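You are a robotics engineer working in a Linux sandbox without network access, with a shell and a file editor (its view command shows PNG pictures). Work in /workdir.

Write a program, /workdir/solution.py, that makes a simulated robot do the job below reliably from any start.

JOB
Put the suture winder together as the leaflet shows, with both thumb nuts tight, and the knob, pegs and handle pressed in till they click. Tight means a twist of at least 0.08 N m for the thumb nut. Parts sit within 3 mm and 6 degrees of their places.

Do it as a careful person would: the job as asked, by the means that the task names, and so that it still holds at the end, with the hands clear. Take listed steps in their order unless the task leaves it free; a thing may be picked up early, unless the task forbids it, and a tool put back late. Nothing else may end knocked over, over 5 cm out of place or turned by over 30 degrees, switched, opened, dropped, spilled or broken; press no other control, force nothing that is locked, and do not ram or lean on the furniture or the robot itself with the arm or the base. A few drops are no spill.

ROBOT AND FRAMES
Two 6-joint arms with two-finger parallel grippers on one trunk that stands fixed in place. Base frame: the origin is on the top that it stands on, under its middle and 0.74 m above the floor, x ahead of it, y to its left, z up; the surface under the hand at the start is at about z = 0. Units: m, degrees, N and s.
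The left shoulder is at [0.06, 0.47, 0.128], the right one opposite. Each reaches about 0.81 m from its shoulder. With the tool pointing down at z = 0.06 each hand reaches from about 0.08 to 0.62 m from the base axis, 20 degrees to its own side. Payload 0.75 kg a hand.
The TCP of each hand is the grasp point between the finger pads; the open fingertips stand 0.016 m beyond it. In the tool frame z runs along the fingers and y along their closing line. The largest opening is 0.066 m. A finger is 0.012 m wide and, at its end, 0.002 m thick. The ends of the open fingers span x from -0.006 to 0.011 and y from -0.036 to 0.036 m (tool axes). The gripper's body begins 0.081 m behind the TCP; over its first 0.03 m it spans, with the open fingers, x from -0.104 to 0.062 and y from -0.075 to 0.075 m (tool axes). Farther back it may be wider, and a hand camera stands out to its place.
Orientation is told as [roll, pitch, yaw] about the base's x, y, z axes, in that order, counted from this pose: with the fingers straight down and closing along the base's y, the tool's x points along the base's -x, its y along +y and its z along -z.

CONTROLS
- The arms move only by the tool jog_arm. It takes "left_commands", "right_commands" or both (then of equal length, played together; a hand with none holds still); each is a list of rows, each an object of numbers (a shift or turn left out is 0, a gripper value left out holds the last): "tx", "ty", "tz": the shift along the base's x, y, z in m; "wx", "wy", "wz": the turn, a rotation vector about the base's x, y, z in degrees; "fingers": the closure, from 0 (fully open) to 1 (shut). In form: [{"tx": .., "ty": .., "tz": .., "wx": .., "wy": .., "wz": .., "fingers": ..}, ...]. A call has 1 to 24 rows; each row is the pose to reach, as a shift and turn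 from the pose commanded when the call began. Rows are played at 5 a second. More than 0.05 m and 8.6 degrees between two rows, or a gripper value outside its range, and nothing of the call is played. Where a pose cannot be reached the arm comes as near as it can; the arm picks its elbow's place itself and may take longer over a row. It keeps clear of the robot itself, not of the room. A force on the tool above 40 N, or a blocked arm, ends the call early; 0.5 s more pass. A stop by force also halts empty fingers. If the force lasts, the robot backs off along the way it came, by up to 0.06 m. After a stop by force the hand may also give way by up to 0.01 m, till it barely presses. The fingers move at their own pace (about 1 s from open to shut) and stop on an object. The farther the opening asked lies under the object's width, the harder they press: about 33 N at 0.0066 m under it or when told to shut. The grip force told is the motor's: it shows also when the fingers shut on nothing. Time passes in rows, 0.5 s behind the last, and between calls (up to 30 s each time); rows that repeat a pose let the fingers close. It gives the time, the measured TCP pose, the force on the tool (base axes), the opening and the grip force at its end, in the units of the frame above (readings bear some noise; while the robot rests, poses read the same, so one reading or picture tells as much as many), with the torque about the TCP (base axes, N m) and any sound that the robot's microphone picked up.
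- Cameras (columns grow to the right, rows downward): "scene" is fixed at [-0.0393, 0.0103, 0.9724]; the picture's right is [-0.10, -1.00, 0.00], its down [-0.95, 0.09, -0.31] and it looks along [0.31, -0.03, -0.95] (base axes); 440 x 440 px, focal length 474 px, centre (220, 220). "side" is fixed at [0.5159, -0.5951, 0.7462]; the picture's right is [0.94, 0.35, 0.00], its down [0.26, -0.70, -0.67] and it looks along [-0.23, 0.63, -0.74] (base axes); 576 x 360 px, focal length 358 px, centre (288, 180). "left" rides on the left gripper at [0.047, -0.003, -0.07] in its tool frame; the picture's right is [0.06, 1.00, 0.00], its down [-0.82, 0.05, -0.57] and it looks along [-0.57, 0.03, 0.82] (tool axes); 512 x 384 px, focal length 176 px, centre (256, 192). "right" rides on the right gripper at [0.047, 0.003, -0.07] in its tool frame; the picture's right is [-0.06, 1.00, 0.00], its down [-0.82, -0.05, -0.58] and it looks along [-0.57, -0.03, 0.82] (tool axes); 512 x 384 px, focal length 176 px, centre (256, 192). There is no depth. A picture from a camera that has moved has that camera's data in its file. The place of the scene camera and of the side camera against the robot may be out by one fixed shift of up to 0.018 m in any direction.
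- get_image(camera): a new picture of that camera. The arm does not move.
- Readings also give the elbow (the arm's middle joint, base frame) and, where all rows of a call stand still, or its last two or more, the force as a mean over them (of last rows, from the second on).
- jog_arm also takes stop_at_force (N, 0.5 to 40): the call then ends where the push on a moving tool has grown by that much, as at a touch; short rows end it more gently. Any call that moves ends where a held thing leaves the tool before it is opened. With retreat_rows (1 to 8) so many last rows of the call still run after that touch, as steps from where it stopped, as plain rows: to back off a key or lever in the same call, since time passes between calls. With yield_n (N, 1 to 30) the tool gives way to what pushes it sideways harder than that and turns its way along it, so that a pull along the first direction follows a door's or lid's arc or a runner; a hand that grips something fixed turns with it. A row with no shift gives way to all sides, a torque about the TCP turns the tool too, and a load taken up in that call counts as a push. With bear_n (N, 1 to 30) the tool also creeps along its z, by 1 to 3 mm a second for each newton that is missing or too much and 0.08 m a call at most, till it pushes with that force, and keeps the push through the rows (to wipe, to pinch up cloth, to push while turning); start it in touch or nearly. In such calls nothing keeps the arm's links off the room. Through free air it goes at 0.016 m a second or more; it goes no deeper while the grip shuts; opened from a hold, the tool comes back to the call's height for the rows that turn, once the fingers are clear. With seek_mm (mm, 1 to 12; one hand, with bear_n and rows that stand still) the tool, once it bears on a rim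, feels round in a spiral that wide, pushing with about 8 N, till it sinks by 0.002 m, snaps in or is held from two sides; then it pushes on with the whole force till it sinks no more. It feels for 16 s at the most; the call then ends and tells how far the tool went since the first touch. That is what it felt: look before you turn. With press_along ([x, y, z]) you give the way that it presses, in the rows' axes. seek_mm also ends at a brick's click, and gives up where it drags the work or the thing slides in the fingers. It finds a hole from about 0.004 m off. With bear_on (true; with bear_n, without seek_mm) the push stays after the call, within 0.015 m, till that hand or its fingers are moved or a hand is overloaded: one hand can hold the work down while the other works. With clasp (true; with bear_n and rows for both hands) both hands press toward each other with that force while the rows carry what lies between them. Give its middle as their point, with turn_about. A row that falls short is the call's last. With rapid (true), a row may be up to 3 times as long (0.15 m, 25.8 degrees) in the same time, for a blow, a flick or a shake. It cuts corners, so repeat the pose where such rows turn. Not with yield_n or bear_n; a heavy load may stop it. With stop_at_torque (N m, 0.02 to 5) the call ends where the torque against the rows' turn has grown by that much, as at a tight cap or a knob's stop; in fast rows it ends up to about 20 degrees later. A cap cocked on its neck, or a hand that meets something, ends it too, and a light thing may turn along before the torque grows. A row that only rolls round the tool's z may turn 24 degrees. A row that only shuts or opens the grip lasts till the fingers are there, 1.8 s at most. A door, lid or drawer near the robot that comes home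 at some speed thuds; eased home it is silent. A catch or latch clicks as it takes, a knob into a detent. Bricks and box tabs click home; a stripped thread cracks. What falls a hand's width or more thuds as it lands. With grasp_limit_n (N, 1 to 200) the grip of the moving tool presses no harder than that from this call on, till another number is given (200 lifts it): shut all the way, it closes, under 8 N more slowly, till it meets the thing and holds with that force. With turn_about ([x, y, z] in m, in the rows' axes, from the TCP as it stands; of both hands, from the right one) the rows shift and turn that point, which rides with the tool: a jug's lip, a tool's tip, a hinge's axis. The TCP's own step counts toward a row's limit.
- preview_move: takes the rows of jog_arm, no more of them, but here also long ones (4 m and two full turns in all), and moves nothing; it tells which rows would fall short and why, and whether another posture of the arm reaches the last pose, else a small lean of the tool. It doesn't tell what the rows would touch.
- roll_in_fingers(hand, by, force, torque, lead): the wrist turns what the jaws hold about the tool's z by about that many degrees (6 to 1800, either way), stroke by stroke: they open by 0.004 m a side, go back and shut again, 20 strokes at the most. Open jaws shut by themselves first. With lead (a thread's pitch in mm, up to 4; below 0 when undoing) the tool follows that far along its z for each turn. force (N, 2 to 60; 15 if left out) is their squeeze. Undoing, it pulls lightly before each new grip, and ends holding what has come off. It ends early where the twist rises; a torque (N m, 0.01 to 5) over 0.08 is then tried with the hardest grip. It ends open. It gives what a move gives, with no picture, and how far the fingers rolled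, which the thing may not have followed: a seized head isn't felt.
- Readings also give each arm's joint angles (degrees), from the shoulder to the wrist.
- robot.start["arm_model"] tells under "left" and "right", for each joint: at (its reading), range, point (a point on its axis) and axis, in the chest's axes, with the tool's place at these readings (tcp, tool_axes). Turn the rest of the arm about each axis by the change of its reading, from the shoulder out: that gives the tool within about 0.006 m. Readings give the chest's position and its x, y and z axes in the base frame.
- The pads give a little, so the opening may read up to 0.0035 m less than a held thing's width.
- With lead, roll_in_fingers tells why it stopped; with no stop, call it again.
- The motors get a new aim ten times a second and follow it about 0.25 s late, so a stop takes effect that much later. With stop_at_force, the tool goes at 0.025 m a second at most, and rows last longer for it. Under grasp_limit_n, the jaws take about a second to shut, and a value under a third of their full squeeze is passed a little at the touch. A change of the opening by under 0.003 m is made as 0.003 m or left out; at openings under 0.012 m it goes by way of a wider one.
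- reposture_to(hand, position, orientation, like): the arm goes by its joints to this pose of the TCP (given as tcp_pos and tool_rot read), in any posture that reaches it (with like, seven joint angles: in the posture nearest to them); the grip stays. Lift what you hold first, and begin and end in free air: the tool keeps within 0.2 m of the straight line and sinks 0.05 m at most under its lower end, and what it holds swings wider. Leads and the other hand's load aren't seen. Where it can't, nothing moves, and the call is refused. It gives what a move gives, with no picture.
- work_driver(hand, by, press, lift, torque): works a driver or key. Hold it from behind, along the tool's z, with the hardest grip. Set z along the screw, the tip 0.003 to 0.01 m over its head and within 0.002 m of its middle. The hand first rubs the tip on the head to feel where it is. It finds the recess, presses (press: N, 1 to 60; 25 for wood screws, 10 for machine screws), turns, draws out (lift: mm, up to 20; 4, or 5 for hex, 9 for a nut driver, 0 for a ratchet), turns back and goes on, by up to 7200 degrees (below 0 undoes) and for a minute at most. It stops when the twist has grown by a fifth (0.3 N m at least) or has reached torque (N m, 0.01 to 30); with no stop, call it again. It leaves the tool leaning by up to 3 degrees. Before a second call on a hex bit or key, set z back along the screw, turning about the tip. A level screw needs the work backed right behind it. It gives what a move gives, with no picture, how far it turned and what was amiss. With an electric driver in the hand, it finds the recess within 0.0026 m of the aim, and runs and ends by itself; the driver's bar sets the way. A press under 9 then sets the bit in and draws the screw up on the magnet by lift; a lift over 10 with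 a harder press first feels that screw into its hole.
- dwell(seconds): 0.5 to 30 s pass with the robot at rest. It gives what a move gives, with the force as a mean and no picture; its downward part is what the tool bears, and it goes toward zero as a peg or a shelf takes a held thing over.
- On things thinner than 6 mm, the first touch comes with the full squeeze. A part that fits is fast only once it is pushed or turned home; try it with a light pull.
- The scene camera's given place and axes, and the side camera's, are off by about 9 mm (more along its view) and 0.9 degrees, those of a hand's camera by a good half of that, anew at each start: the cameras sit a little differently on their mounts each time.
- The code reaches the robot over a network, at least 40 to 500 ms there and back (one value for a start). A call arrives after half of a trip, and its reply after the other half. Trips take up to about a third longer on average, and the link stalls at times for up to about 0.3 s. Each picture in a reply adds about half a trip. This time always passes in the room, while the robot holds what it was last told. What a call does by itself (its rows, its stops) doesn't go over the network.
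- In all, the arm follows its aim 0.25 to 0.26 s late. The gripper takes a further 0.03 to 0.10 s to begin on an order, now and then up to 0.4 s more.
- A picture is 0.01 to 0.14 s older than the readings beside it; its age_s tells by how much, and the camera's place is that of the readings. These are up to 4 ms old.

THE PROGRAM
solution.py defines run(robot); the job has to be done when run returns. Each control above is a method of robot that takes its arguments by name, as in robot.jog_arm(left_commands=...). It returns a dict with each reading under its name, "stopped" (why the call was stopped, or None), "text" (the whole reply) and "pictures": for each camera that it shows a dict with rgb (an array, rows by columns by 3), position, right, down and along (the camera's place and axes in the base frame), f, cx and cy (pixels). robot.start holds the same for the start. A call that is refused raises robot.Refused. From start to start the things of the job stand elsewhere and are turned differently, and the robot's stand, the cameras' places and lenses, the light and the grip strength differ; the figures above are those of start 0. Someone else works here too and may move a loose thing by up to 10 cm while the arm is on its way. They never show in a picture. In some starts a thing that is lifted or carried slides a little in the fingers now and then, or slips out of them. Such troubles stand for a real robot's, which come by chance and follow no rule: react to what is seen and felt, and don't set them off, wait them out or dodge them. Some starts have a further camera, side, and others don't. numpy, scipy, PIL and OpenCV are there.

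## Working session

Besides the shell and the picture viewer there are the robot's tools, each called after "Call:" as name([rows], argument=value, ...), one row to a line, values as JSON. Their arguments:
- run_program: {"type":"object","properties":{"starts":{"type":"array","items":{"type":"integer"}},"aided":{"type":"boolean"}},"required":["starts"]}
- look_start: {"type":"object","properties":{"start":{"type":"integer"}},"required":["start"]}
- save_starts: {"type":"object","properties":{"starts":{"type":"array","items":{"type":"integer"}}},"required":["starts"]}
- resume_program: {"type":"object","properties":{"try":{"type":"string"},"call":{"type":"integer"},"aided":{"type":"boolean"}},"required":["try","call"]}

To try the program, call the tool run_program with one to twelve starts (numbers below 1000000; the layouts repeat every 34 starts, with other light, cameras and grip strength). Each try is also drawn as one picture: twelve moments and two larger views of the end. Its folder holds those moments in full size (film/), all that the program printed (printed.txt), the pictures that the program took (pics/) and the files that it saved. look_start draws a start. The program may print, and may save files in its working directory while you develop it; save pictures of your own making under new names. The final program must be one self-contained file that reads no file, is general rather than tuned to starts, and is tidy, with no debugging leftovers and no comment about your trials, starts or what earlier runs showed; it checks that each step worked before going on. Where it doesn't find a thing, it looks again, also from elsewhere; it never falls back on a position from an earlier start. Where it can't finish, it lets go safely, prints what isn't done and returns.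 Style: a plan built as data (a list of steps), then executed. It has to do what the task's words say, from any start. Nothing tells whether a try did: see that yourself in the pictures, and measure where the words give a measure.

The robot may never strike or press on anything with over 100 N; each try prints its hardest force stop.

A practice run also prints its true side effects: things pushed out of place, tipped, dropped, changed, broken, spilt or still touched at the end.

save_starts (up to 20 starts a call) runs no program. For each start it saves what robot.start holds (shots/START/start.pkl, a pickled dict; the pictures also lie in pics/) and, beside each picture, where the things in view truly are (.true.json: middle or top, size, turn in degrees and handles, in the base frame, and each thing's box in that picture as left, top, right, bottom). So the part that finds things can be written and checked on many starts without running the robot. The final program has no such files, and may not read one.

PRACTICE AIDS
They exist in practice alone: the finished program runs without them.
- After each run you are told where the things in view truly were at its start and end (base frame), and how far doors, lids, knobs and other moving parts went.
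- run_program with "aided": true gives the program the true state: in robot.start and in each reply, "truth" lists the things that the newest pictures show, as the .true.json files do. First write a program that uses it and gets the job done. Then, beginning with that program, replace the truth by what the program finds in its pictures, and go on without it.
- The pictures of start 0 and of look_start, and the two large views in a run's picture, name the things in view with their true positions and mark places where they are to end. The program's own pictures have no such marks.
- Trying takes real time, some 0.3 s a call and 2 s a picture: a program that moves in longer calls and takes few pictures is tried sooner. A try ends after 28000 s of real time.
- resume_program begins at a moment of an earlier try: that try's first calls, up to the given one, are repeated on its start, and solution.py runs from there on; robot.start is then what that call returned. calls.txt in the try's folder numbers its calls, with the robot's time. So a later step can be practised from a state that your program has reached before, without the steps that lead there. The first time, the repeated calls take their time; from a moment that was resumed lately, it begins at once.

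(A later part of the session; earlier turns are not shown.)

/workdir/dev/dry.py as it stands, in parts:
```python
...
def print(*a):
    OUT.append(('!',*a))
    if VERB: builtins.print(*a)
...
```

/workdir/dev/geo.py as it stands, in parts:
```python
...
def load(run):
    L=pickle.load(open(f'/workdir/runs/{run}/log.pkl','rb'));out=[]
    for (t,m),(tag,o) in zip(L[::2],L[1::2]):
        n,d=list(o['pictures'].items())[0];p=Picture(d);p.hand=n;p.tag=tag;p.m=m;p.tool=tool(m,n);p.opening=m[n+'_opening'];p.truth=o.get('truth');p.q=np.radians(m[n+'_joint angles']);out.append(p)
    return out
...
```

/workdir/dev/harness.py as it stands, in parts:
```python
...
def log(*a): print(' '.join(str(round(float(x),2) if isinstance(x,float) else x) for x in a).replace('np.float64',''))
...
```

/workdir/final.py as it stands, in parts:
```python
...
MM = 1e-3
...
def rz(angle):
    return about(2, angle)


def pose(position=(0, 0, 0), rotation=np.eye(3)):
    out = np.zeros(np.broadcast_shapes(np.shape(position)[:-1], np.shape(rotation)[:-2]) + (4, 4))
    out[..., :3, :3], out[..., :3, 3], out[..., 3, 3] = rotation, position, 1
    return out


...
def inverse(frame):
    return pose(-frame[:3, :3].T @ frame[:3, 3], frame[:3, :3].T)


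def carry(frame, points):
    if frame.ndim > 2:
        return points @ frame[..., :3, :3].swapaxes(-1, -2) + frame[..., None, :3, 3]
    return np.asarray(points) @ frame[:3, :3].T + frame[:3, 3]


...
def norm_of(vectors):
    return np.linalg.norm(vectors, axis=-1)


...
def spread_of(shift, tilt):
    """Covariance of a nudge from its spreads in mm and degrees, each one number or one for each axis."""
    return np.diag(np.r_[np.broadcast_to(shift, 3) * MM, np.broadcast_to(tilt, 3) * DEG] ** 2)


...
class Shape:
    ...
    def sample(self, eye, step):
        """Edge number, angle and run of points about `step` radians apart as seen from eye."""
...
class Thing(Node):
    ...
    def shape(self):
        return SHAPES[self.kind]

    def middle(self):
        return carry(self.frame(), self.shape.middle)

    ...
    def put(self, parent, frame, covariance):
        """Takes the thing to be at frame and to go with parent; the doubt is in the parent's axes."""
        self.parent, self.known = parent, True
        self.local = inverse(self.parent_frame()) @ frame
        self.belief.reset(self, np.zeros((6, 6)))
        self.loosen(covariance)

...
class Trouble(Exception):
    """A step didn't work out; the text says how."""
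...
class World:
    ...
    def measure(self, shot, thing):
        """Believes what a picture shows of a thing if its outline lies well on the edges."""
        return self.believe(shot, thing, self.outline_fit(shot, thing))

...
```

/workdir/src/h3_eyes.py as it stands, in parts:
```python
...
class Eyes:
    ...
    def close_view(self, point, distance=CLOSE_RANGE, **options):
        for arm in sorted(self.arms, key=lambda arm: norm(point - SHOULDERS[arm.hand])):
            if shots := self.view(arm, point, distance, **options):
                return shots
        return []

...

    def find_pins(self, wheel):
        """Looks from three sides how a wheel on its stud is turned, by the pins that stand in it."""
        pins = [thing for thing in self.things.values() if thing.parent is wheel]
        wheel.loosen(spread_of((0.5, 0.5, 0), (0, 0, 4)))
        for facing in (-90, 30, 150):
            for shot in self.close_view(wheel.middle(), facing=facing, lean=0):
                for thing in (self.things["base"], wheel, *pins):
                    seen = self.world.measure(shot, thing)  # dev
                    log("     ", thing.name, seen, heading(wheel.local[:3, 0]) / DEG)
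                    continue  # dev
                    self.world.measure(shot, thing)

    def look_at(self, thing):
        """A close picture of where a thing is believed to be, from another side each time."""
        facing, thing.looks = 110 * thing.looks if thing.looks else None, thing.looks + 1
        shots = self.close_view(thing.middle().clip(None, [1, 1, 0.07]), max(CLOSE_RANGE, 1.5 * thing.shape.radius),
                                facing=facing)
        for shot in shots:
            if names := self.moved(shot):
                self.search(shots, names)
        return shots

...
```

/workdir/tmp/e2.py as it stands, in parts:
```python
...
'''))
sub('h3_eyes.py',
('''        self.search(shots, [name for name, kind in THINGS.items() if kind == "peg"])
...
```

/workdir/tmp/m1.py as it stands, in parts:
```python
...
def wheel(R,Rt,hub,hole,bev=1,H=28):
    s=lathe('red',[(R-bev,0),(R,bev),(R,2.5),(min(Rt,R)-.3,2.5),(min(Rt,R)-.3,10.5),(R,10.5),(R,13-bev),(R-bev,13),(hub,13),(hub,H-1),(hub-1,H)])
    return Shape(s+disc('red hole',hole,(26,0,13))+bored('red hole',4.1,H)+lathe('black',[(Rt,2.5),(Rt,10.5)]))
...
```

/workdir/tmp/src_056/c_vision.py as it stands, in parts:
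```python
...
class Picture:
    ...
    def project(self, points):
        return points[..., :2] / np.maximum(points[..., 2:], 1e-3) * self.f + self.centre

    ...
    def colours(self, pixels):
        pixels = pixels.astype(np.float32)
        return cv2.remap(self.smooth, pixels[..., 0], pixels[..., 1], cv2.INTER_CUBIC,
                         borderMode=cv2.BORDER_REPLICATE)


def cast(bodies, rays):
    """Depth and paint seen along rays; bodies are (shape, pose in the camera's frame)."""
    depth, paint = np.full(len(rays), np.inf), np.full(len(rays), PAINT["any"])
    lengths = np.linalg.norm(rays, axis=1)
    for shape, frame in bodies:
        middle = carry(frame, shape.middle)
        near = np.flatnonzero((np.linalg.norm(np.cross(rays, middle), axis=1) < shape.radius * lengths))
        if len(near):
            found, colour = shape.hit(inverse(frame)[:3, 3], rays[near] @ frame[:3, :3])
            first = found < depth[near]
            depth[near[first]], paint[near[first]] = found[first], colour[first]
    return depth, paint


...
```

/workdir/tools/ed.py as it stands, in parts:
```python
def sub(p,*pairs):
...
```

```bash
cd /workdir; cat > tmp/e3.py <<'EOF'
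import sys; sys.path.insert(0,'tools')
from ed import sub
sub('c_vision.py',
('''def cast(bodies, rays):
''','''def edge_contrast(picture, shape, frame, lowest):
    """How much a picture changes across a shape's edges above some height, whatever the colours are."""
    points, tangents = shape.points(*shape.sample(inverse(frame)[:3, 3], 2 / picture.f))
    pixels = picture.project(carry(frame, points))
    run = picture.project(carry(frame, points + 1e-3 * tangents)) - pixels
    normals = run[:, ::-1] * [1, -1] / (norm_of(run)[:, None] + 1e-12)
    sides = picture.colours(pixels[:, None] + np.array([[-0.7], [0.7]]) * normals[:, None])
    return norm_of(sides[:, 0] - sides[:, 1])[points[:, 2] > lowest].mean()


def cast(bodies, rays):
'''))
sub('h3_eyes.py',
(('''    def find_pins(self, wheel):''','''    def look_at(self, thing):'''),
'''    def find_pins(self, wheel):
        """Looks from three sides how a wheel on its stud is turned, by the edges of the pins that stand in it."""
        pins = [thing for thing in self.things.values() if thing.parent is wheel]
        turns, contrasts = pose(rotation=rz(np.radians(np.arange(-20, 20.1, 0.5)))), []
        wheel.put(wheel.parent, wheel.frame(), spread_of((0.6, 0.6, 0.3), (0.2, 0.2, 0)))
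        for facing in (-90, 30, 150):
            for shot in self.close_view(wheel.middle(), facing=facing, lean=0):
                self.world.measure(shot, wheel.parent)
                if self.world.measure(shot, wheel):
                    contrasts += [[edge_contrast(shot.picture, pin.shape, frame @ pin.local, 9.5 * MM)
                                   for frame in inverse(shot.frame()) @ wheel.frame() @ turns] for pin in pins]
        if not contrasts:
            raise Trouble(f"the {wheel.name} can't be made out")
        wheel.put(wheel.parent, wheel.frame() @ turns[np.sum(contrasts, 0).argmax()], spread_of(0.3, (0.2, 0.2, 1)))

'''))
EOF
python3 tmp/e3.py; python3 tools/build.py; sed -n '/== mount knob/,/== mount roller/p' runs/058_start13/dev.txt | cut -c1-140 | head -20; python3 dev/show.py 058_start13 | cut -c1-900
```

```text
unused arg _ 2389
unused def straighten
unused def tighten
unused arg _ 2389
unused const _
undefined set() lines 2708
== mount knob call 117 shot 34 t 228 real 220
find knob 1 [(2.01,[185,206,22]),(1.99,[186,206,21])]
   bracing 2.8 left
   plan 2.19 right 
   reach 0.91 ['rest']
   ends [0.94 0.89] 0.66
   reach 0.91 ['rest']
   ends [0.91 0.89] 0.67
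   closed 28.5 28.3
Mishap with the knob: the fingers didn't shut squarely on the knob.
find knob 1 [(2.0,[186,205,22]),(1.99,[186,206,22])]
   bracing 2.7 left
   plan 2.1 right 
   reach 0.85 ['rest']
   ends [0.85 0.88] 0.67
   reach ((0.79), (0.79)) ['rest']
   ends [0.79 0.82] 0.6
   closed 22.6 29.3
   in hand ((0.78), (0.76)) [-0.98 -0.05 -0.43 -0.02  0.23 -0.03] ['rest']
   reach 0.91 ['base']
[(0, '', 'l'), (1, '', 'l'), (2, '', 'l'), (3, '', 'l'), (4, '', 'l'), (5, '', 'r'), (6, '', 'r'), (7, '', 'r'), (8, '', 'r'), (9, '', 'r'), (10, '', 'l'), (11, '', 'l'), (12, '', 'l'), (13, '', 'l'), (14, '', 'r'), (15, '', 'r'), (16, '', 'r'), (17, '', 'r'), (18, '', 'r'), (19, '', 'r'), (20, 'reel', 'l'), (21, 'reel', 'l'), (22, 'reel', 'l'), (23, 'reel', 'l'), (24, 'reel', 'l'), (25, 'reel', 'l'), (26, 'reel', 'l'), (27, 'axle', 'l'), (28, 'axle', 'l'), (29, 'axle', 'l'), (30, 'axle', 'l'), (31, 'axle', 'l'), (32, 'axle', 'l'), (33, 'axle', 'l'), (34, 'knob', 'l'), (35, 'knob', 'r'), (36, 'knob', 'r'), (37, 'knob', 'l'), (38, 'knob', 'r'), (39, 'knob', 'r'), (40, 'knob', 'r'), (41, 'knob', 'l'), (42, 'knob', 'l'), (43, 'knob', 'r'), (44, 'knob', 'r'), (45, 'knob', 'r'), (46, 'roller', 'r'), (47, 'roller', 'l'), (48, 'roller', 'l'), (49, 'roller', 'l'), (50, 'roller', 'l'), (51, 'roll
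```

```bash
cd /workdir; python3 dev/show.py 058_start13 '34:knob:50:a,35:knob:60:a,36:knob:60:a,36:knob:60:r,37:knob:50:a,38:knob:60:a,39:knob:60:a,40:knob:60:r' 2>&1 | tail -3; grep -n '"rest"' -A9 src/d_parts.py | cut -c1-150 | head -24; grep -n '"knob"' -A2 src/d_parts.py | cut -c1-150; python3 - <<'EOF'
import pickle,numpy as np
L=pickle.load(open('/workdir/runs/058_start13/log.pkl','rb'))
for c in L['calls']:
    if 122<=c[0]<=146 and c[2]=='jog_arm' and 'right_commands' in c[3]:
        o=c[4];print(c[0],len(c[3]['right_commands']),np.round(np.array(o['right_tcp_pos'])*1000,1),o['right_tool_rot'],o['right_force'],o['right_opening'])
EOF
```

```text
87:    "rest": rest_solids(),
88-    "block": block_solids(),
89-    "leaflet": leaflet_solids(),
90-    "reel": reel_solids(),
91-    "axle": (lathe("steel", [(1.5, 0), (3.9, 3), (3.9, 53)])
92-             + lathe("black", [(11.3, 53), (12, 53.7), (12, 68.3), (11.3, 69)])),
93-    "knob": lathe("red", [(11.3, 0), (12, 0.7), (12, 15.7), (9.7, 18)]) + disc("red hole", 4.2, (0, 0, 0), -EZ),
94-    "roller": (lathe("gloss", [(11.5, 0), (12, 0.5), (12, 6.5), (10, 10), (12, 13.5), (12, 19.3)])
95-               + lathe("white", [(12, 19.3), (12, 19.5), (11.5, 20)]) + bored("white hole", 3.25, 20)),
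96-    "winding wheel": wheel_solids("white", [(40, 0), (41, 1), (41, 12), (40, 13)], (-PEG_CIRCLE, PEG_CIRCLE), 3.75),
93:    "knob": lathe("red", [(11.3, 0), (12, 0.7), (12, 15.7), (9.7, 18)]) + disc("red hole", 4.2, (0, 0, 0), -EZ),
94-    "roller": (lathe("gloss", [(11.5, 0), (12, 0.5), (12, 6.5), (10, 10), (12, 13.5), (12, 19.3)])
95-               + lathe("white", [(12, 19.3), (12, 19.5), (11.5, 20)]) + bored("white hole", 3.25, 20)),
122 9 [170.2 173.2  72.9] [-4.0, -40.5, 80.9] [-1.2, -13.4, 1.5] 0.0378
124 4 [174.  194.5  52.2] [-4.0, -41.0, 81.1] [-2.3, -17.8, 0.1] 0.0378
126 3 [177.4 204.7  40.2] [-4.0, -40.9, 80.8] [-3.1, -16.3, 0.7] 0.0378
127 2 [177.4 204.1  39.9] [-3.9, -40.6, 80.6] [-1.9, -10.2, -0.3] 0.0285
128 2 [177.3 204.2  40. ] [-3.9, -40.6, 80.6] [0.4, 4.7, -1.6] 0.0374
129 7 [169.8 179.9  69.5] [-4.0, -40.3, 80.5] [2.1, 18.7, -1.4] 0.0374
130 10 [ 414.5 -129.1  226.1] [-2.6, -21.5, 42.0] [8.3, 9.6, 1.9] 0.0374
131 9 [ 302.8 -435.4  331.4] [1.0, -1.3, 7.7] [7.6, 2.8, 6.0] 0.0374
137 10 [393.1 -59.4 201.4] [-3.0, -25.4, 49.3] [-7.1, -8.4, -3.4] 0.0374
138 9 [172.3 172.9  72.8] [-4.3, -40.5, 80.8] [-2.1, -14.5, 1.0] 0.0374
140 4 [174.4 192.4  51.5] [-3.7, -40.5, 80.3] [-2.4, -15.0, 1.0] 0.0374
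142 3 [178.7 204.   41.3] [-4.0, -40.7, 80.1] [-2.5, -16.8, 0.7] 0.0374
143 2 [178.8 204.3  41.7] [-4.0, -40.8, 80.1] [0.6, 4.1, 0.0] 0.0226
144 9 [178.2 204.6  80.2] [-3.7, -41.1, 80.1] [-0.1, 0.1, -6.4] 0.0226
146 18 [430.1 -12.9  83.8] [-6.5, -41.0, 92.5] [2.2, 1.5, 3.4] 0.0226
```

View /workdir/tmp/a.png

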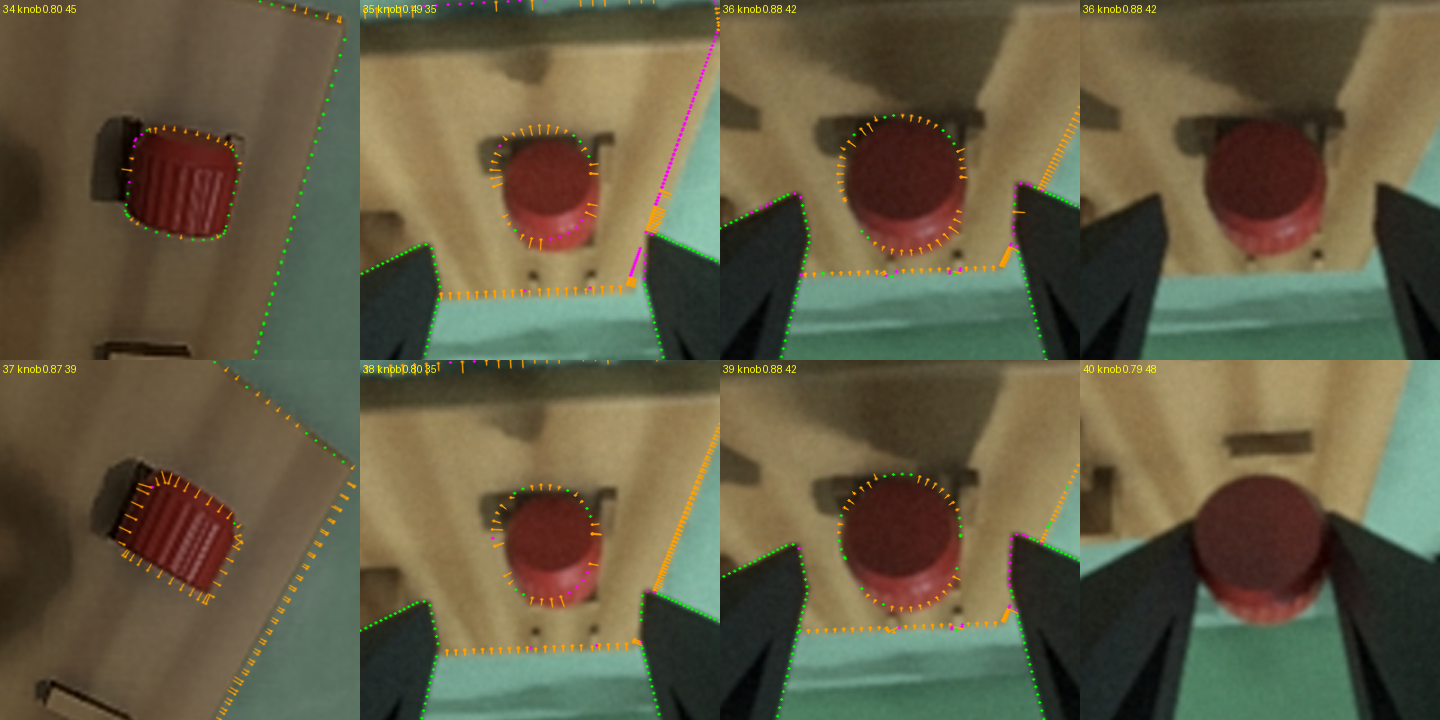

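```bash
cd /workdir; grep -n "def rest_solids" -A14 src/d_parts.py | cut -c1-150; grep -n "    def slide" -A22 src/g_arm.py | cut -c1-150; grep -l "squarely" runs/0[345]*/dev.txt runs/0[345]*/printed.txt 2>/dev/null | wc -l; grep -h "squarely" runs/0[345]*/dev.txt | sort | uniq -c; sed -n '/== mount second nut/,/== mount handle/p' runs/058_start12/dev.txt | grep -v "stroke\|feed\|firm\|reach\|in hand" | cut -c1-140 | head -70
```

```text
33:def rest_solids():
34-    solids = box("wood", (-85, 85), (-85, 85), (0, 9.8), 1.5) + box("wood", (-3, 1), (-62.5, -37.5), (9.8, 18))
35-    for side in (-1, 1):
36-        solids += box("wood", sorted((side * 12.8, side * 20.2)), (0, 80), (9.8, 33.8))
37-        for xs, y, top in (((-61, -43), -50, 17.2), ((40, 57), -49.5, 15)):
38-            solids += box("wood", xs, sorted((y + side * 10.8, y + side * 14.9)), (9.8, top))
39-    return solids
40-
41-
42-def block_solids():
43-    corners = [(sx * x, sy * y, z) for x, y in ((67.5, 17), (66.6, 19.1), (64.5, 20))
44-               for sx in (-1, 1) for sy in (-1, 1) for z in (0, 18)]
45-    return hull("wood", corners) + [solid for x in BLOCK_HOLES for solid in disc("wood hole", 4.3, (x, 0, 18))]
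46-
47-
198:    def slide(self, goal, pace=0.02, within=np.inf, **options):
199-        """Goes straight to a pose, and again if it ends further off than `within`, with ever more allowance."""
200-        for allowance in (1, 1, 1.5, 1.5, 2, 2):
201-            self.follow(self.line(goal), pace, **options)
202-            if norm(difference(goal, self.frame())[:3]) < allowance * within:
203-                return
204-
205-    def roll(self, angle, step=20 * DEG, **options):
206-        """Turns the last joint alone; gives the reason if it is stopped."""
207-        shares = np.linspace(0, 1, 1 + int(np.ceil(abs(angle) / step + 1e-6)))[1:]
208-        aims = self.aim + np.outer(shares * angle, np.eye(6)[5])
209-        return self.jog(aims, rows=int(min(170 * DEG / step, 16)), **options)
210-
211-    def set_fingers(self, opening, **options):
212-        self.jog(np.tile(self.still(), (2, 1)), opening, **options)
213-
214-    def give(self, force, point):
215-        """How far the aims must lead the joints for the hand to push with a force at a point."""
216-        return jacobian(self.hand, self.posture(), point)[:3].T @ force / STIFFNESS
217-
218-    def leaning(self, tool, way):
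219-        """The aim for a true pose at which each joint is about to give in to a move along `way`."""
220-        here, ahead = backward(self.hand, shifted(tool, np.outer((0, 0.002), way)))
34
      1 Mishap with the axle: the fingers didn't shut squarely on the axle.
      2 Mishap with the crank wheel: the fingers didn't shut squarely on the crank wheel.
      4 Mishap with the first nut: the fingers didn't shut squarely on the first nut.
      5 Mishap with the knob: the fingers didn't shut squarely on the knob.
      1 Mishap with the roller: the fingers didn't shut squarely on the roller.
      1 Mishap with the second nut: the fingers didn't shut squarely on the second nut.
      4 Mishap with the second peg: the fingers didn't shut squarely on the second peg.
      3 Mishap with the winding wheel: the fingers didn't shut squarely on the winding wheel.
== mount second nut call 403 shot 90 t 664 real 467
find second nut 1 [(2.22,[109,-159,6])]
   seated? [-46.85 430.74] 0.06
   plan 1.34 left 
   closed 20.6 31.6
Mishap with the second nut: the second nut slipped out of the left hand.
find second nut 1 [(1.73,[81,-156,11]),(1.71,[81,-157,11]),(1.52,[81,-155,11])]
   seated? [-35.93 447.31] 90.04
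   plan 2.71 right 
   closed 20.4 30.4
   seated? [3.   1.85] 0.91
   seated? [3.   1.85] 0.91
Done: mount the second nut.
== tighten second nut call 451 shot 101 t 747 real 506
   screwing left -160.0 148.0 0.08
   gauge True 2.48 (array([91.13,  9.13, 53.14]), -102.0)
   true [(0.053, 178)]
   gauge True 2.66 (array([91.14,  9.13, 53.13]), -102.0)
   true [(0.053, 178)]
   closed 20.8 31.2
   closed 20.6 30.9
   closed 20.4 31.0
   closed 20.4 30.9
   closed 20.6 30.9
   closed 20.8 31.2
   closed 20.8 31.1
   gauge True -0.13 (array([91.12,  9.12, 53.12]), -98.0)
   true [(0.053, 179)]
   closed 20.8 30.9
   gauge True -0.17 (array([91.12,  9.11, 53.11]), -97.0)
   true [(0.053, 179)]
   closed 20.6 31.2
   closed 20.4 31.0
   closed 20.4 30.6
   closed 20.6 31.0
Mishap with the second nut: its thread doesn't catch.
find base 1 [(1.96,[420,59,40])]
  twins [1.66, 1.11]
== mount second nut call 556 shot 106 t 996 real 646
find second nut 1 [(0.99,[410,147,53]),(0.67,[-63,-364,6])]
   seated? [12.13  2.67] 179.92
   plan 8.15 left detour
   closed 20.6 30.7
Mishap with the second nut: the second nut slipped out of the left hand.
find second nut 1 [(1.46,[408,152,58]),(1.36,[409,149,53]),(0.95,[407,154,62])]
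find second nut 1 [(2.1,[409,153,53]),(2.07,[406,152,58]),(2.06,[406,152,58])]
   seated? [1.1  0.94] 0.0
   screwing left -160.0 148.0 0.05
   gauge True 0.83 (array([92.46,  9.62, 53.11]), 107.0)
   true [(0.053, 178)]
   gauge True 0.35 (array([92.74,  9.57, 53.01]), 107.0)
   true [(0.053, 178)]
   closed 20.6 30.8
   closed 20.8 31.5
   closed 20.8 30.8
   closed 20.6 30.8
   gauge True -0.12 (array([91.36,  8.64, 53.03]), -45.0)
   true [(0.053, 177)]
   closed 20.6 31.2
   gauge True 1.01 (array([91.3 ,  9.67, 53.01]), -45.0)
   true [(0.053, 180)]
   closed 20.4 31.1
   closed 20.4 30.9
   closed 20.6 31.1
   closed 20.8 31.0
   closed 20.8 31.0
Mishap with the second nut: its thread doesn't catch.
find base 1 [(1.86,[423,62,40])]
  twins [1.57, 0.78]
== mount second nut call 668 shot 116 t 1254 real 792
```

```bash
cd /workdir && cat dev/faults.txt && wc -l src/*.py && ls runs | tail -5
```

```text
{12: {}, 13: {'askew': {'handle': 6, 'second peg': -6}}, 14: {'askew': {'handle': -4, 'second peg': 6}}, 15: {}, 16: {'askew': {'handle': 6, 'second peg': -9}}, 17: {'askew': {'handle': 6, 'second peg': -9}}, 18: {}, 19: {'askew': {'handle': 6, 'second peg': -6}}, 20: {'askew': {'handle': -6, 'second peg': 9}}, 21: {'askew': {'handle': 4, 'second peg': 6}}, 22: {'askew': {'handle': 6, 'second peg': 4}}, 23: {'askew': {'handle': 4, 'second peg': 9}}}    32 src/a2_paint.py
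   132 src/a_geom.py
   175 src/b_shape.py
   208 src/c_vision.py
   125 src/d_parts.py
   122 src/e_kin.py
   115 src/f_belief.py
   250 src/g_arm.py
   321 src/h2_find.py
   161 src/h3_eyes.py
   256 src/h_world.py
   141 src/i_grip.py
   648 src/j_skill.py
    49 src/k_plan.py
  2735 total
058_start19
058_start20
058_start21
058_start22
058_start23
```

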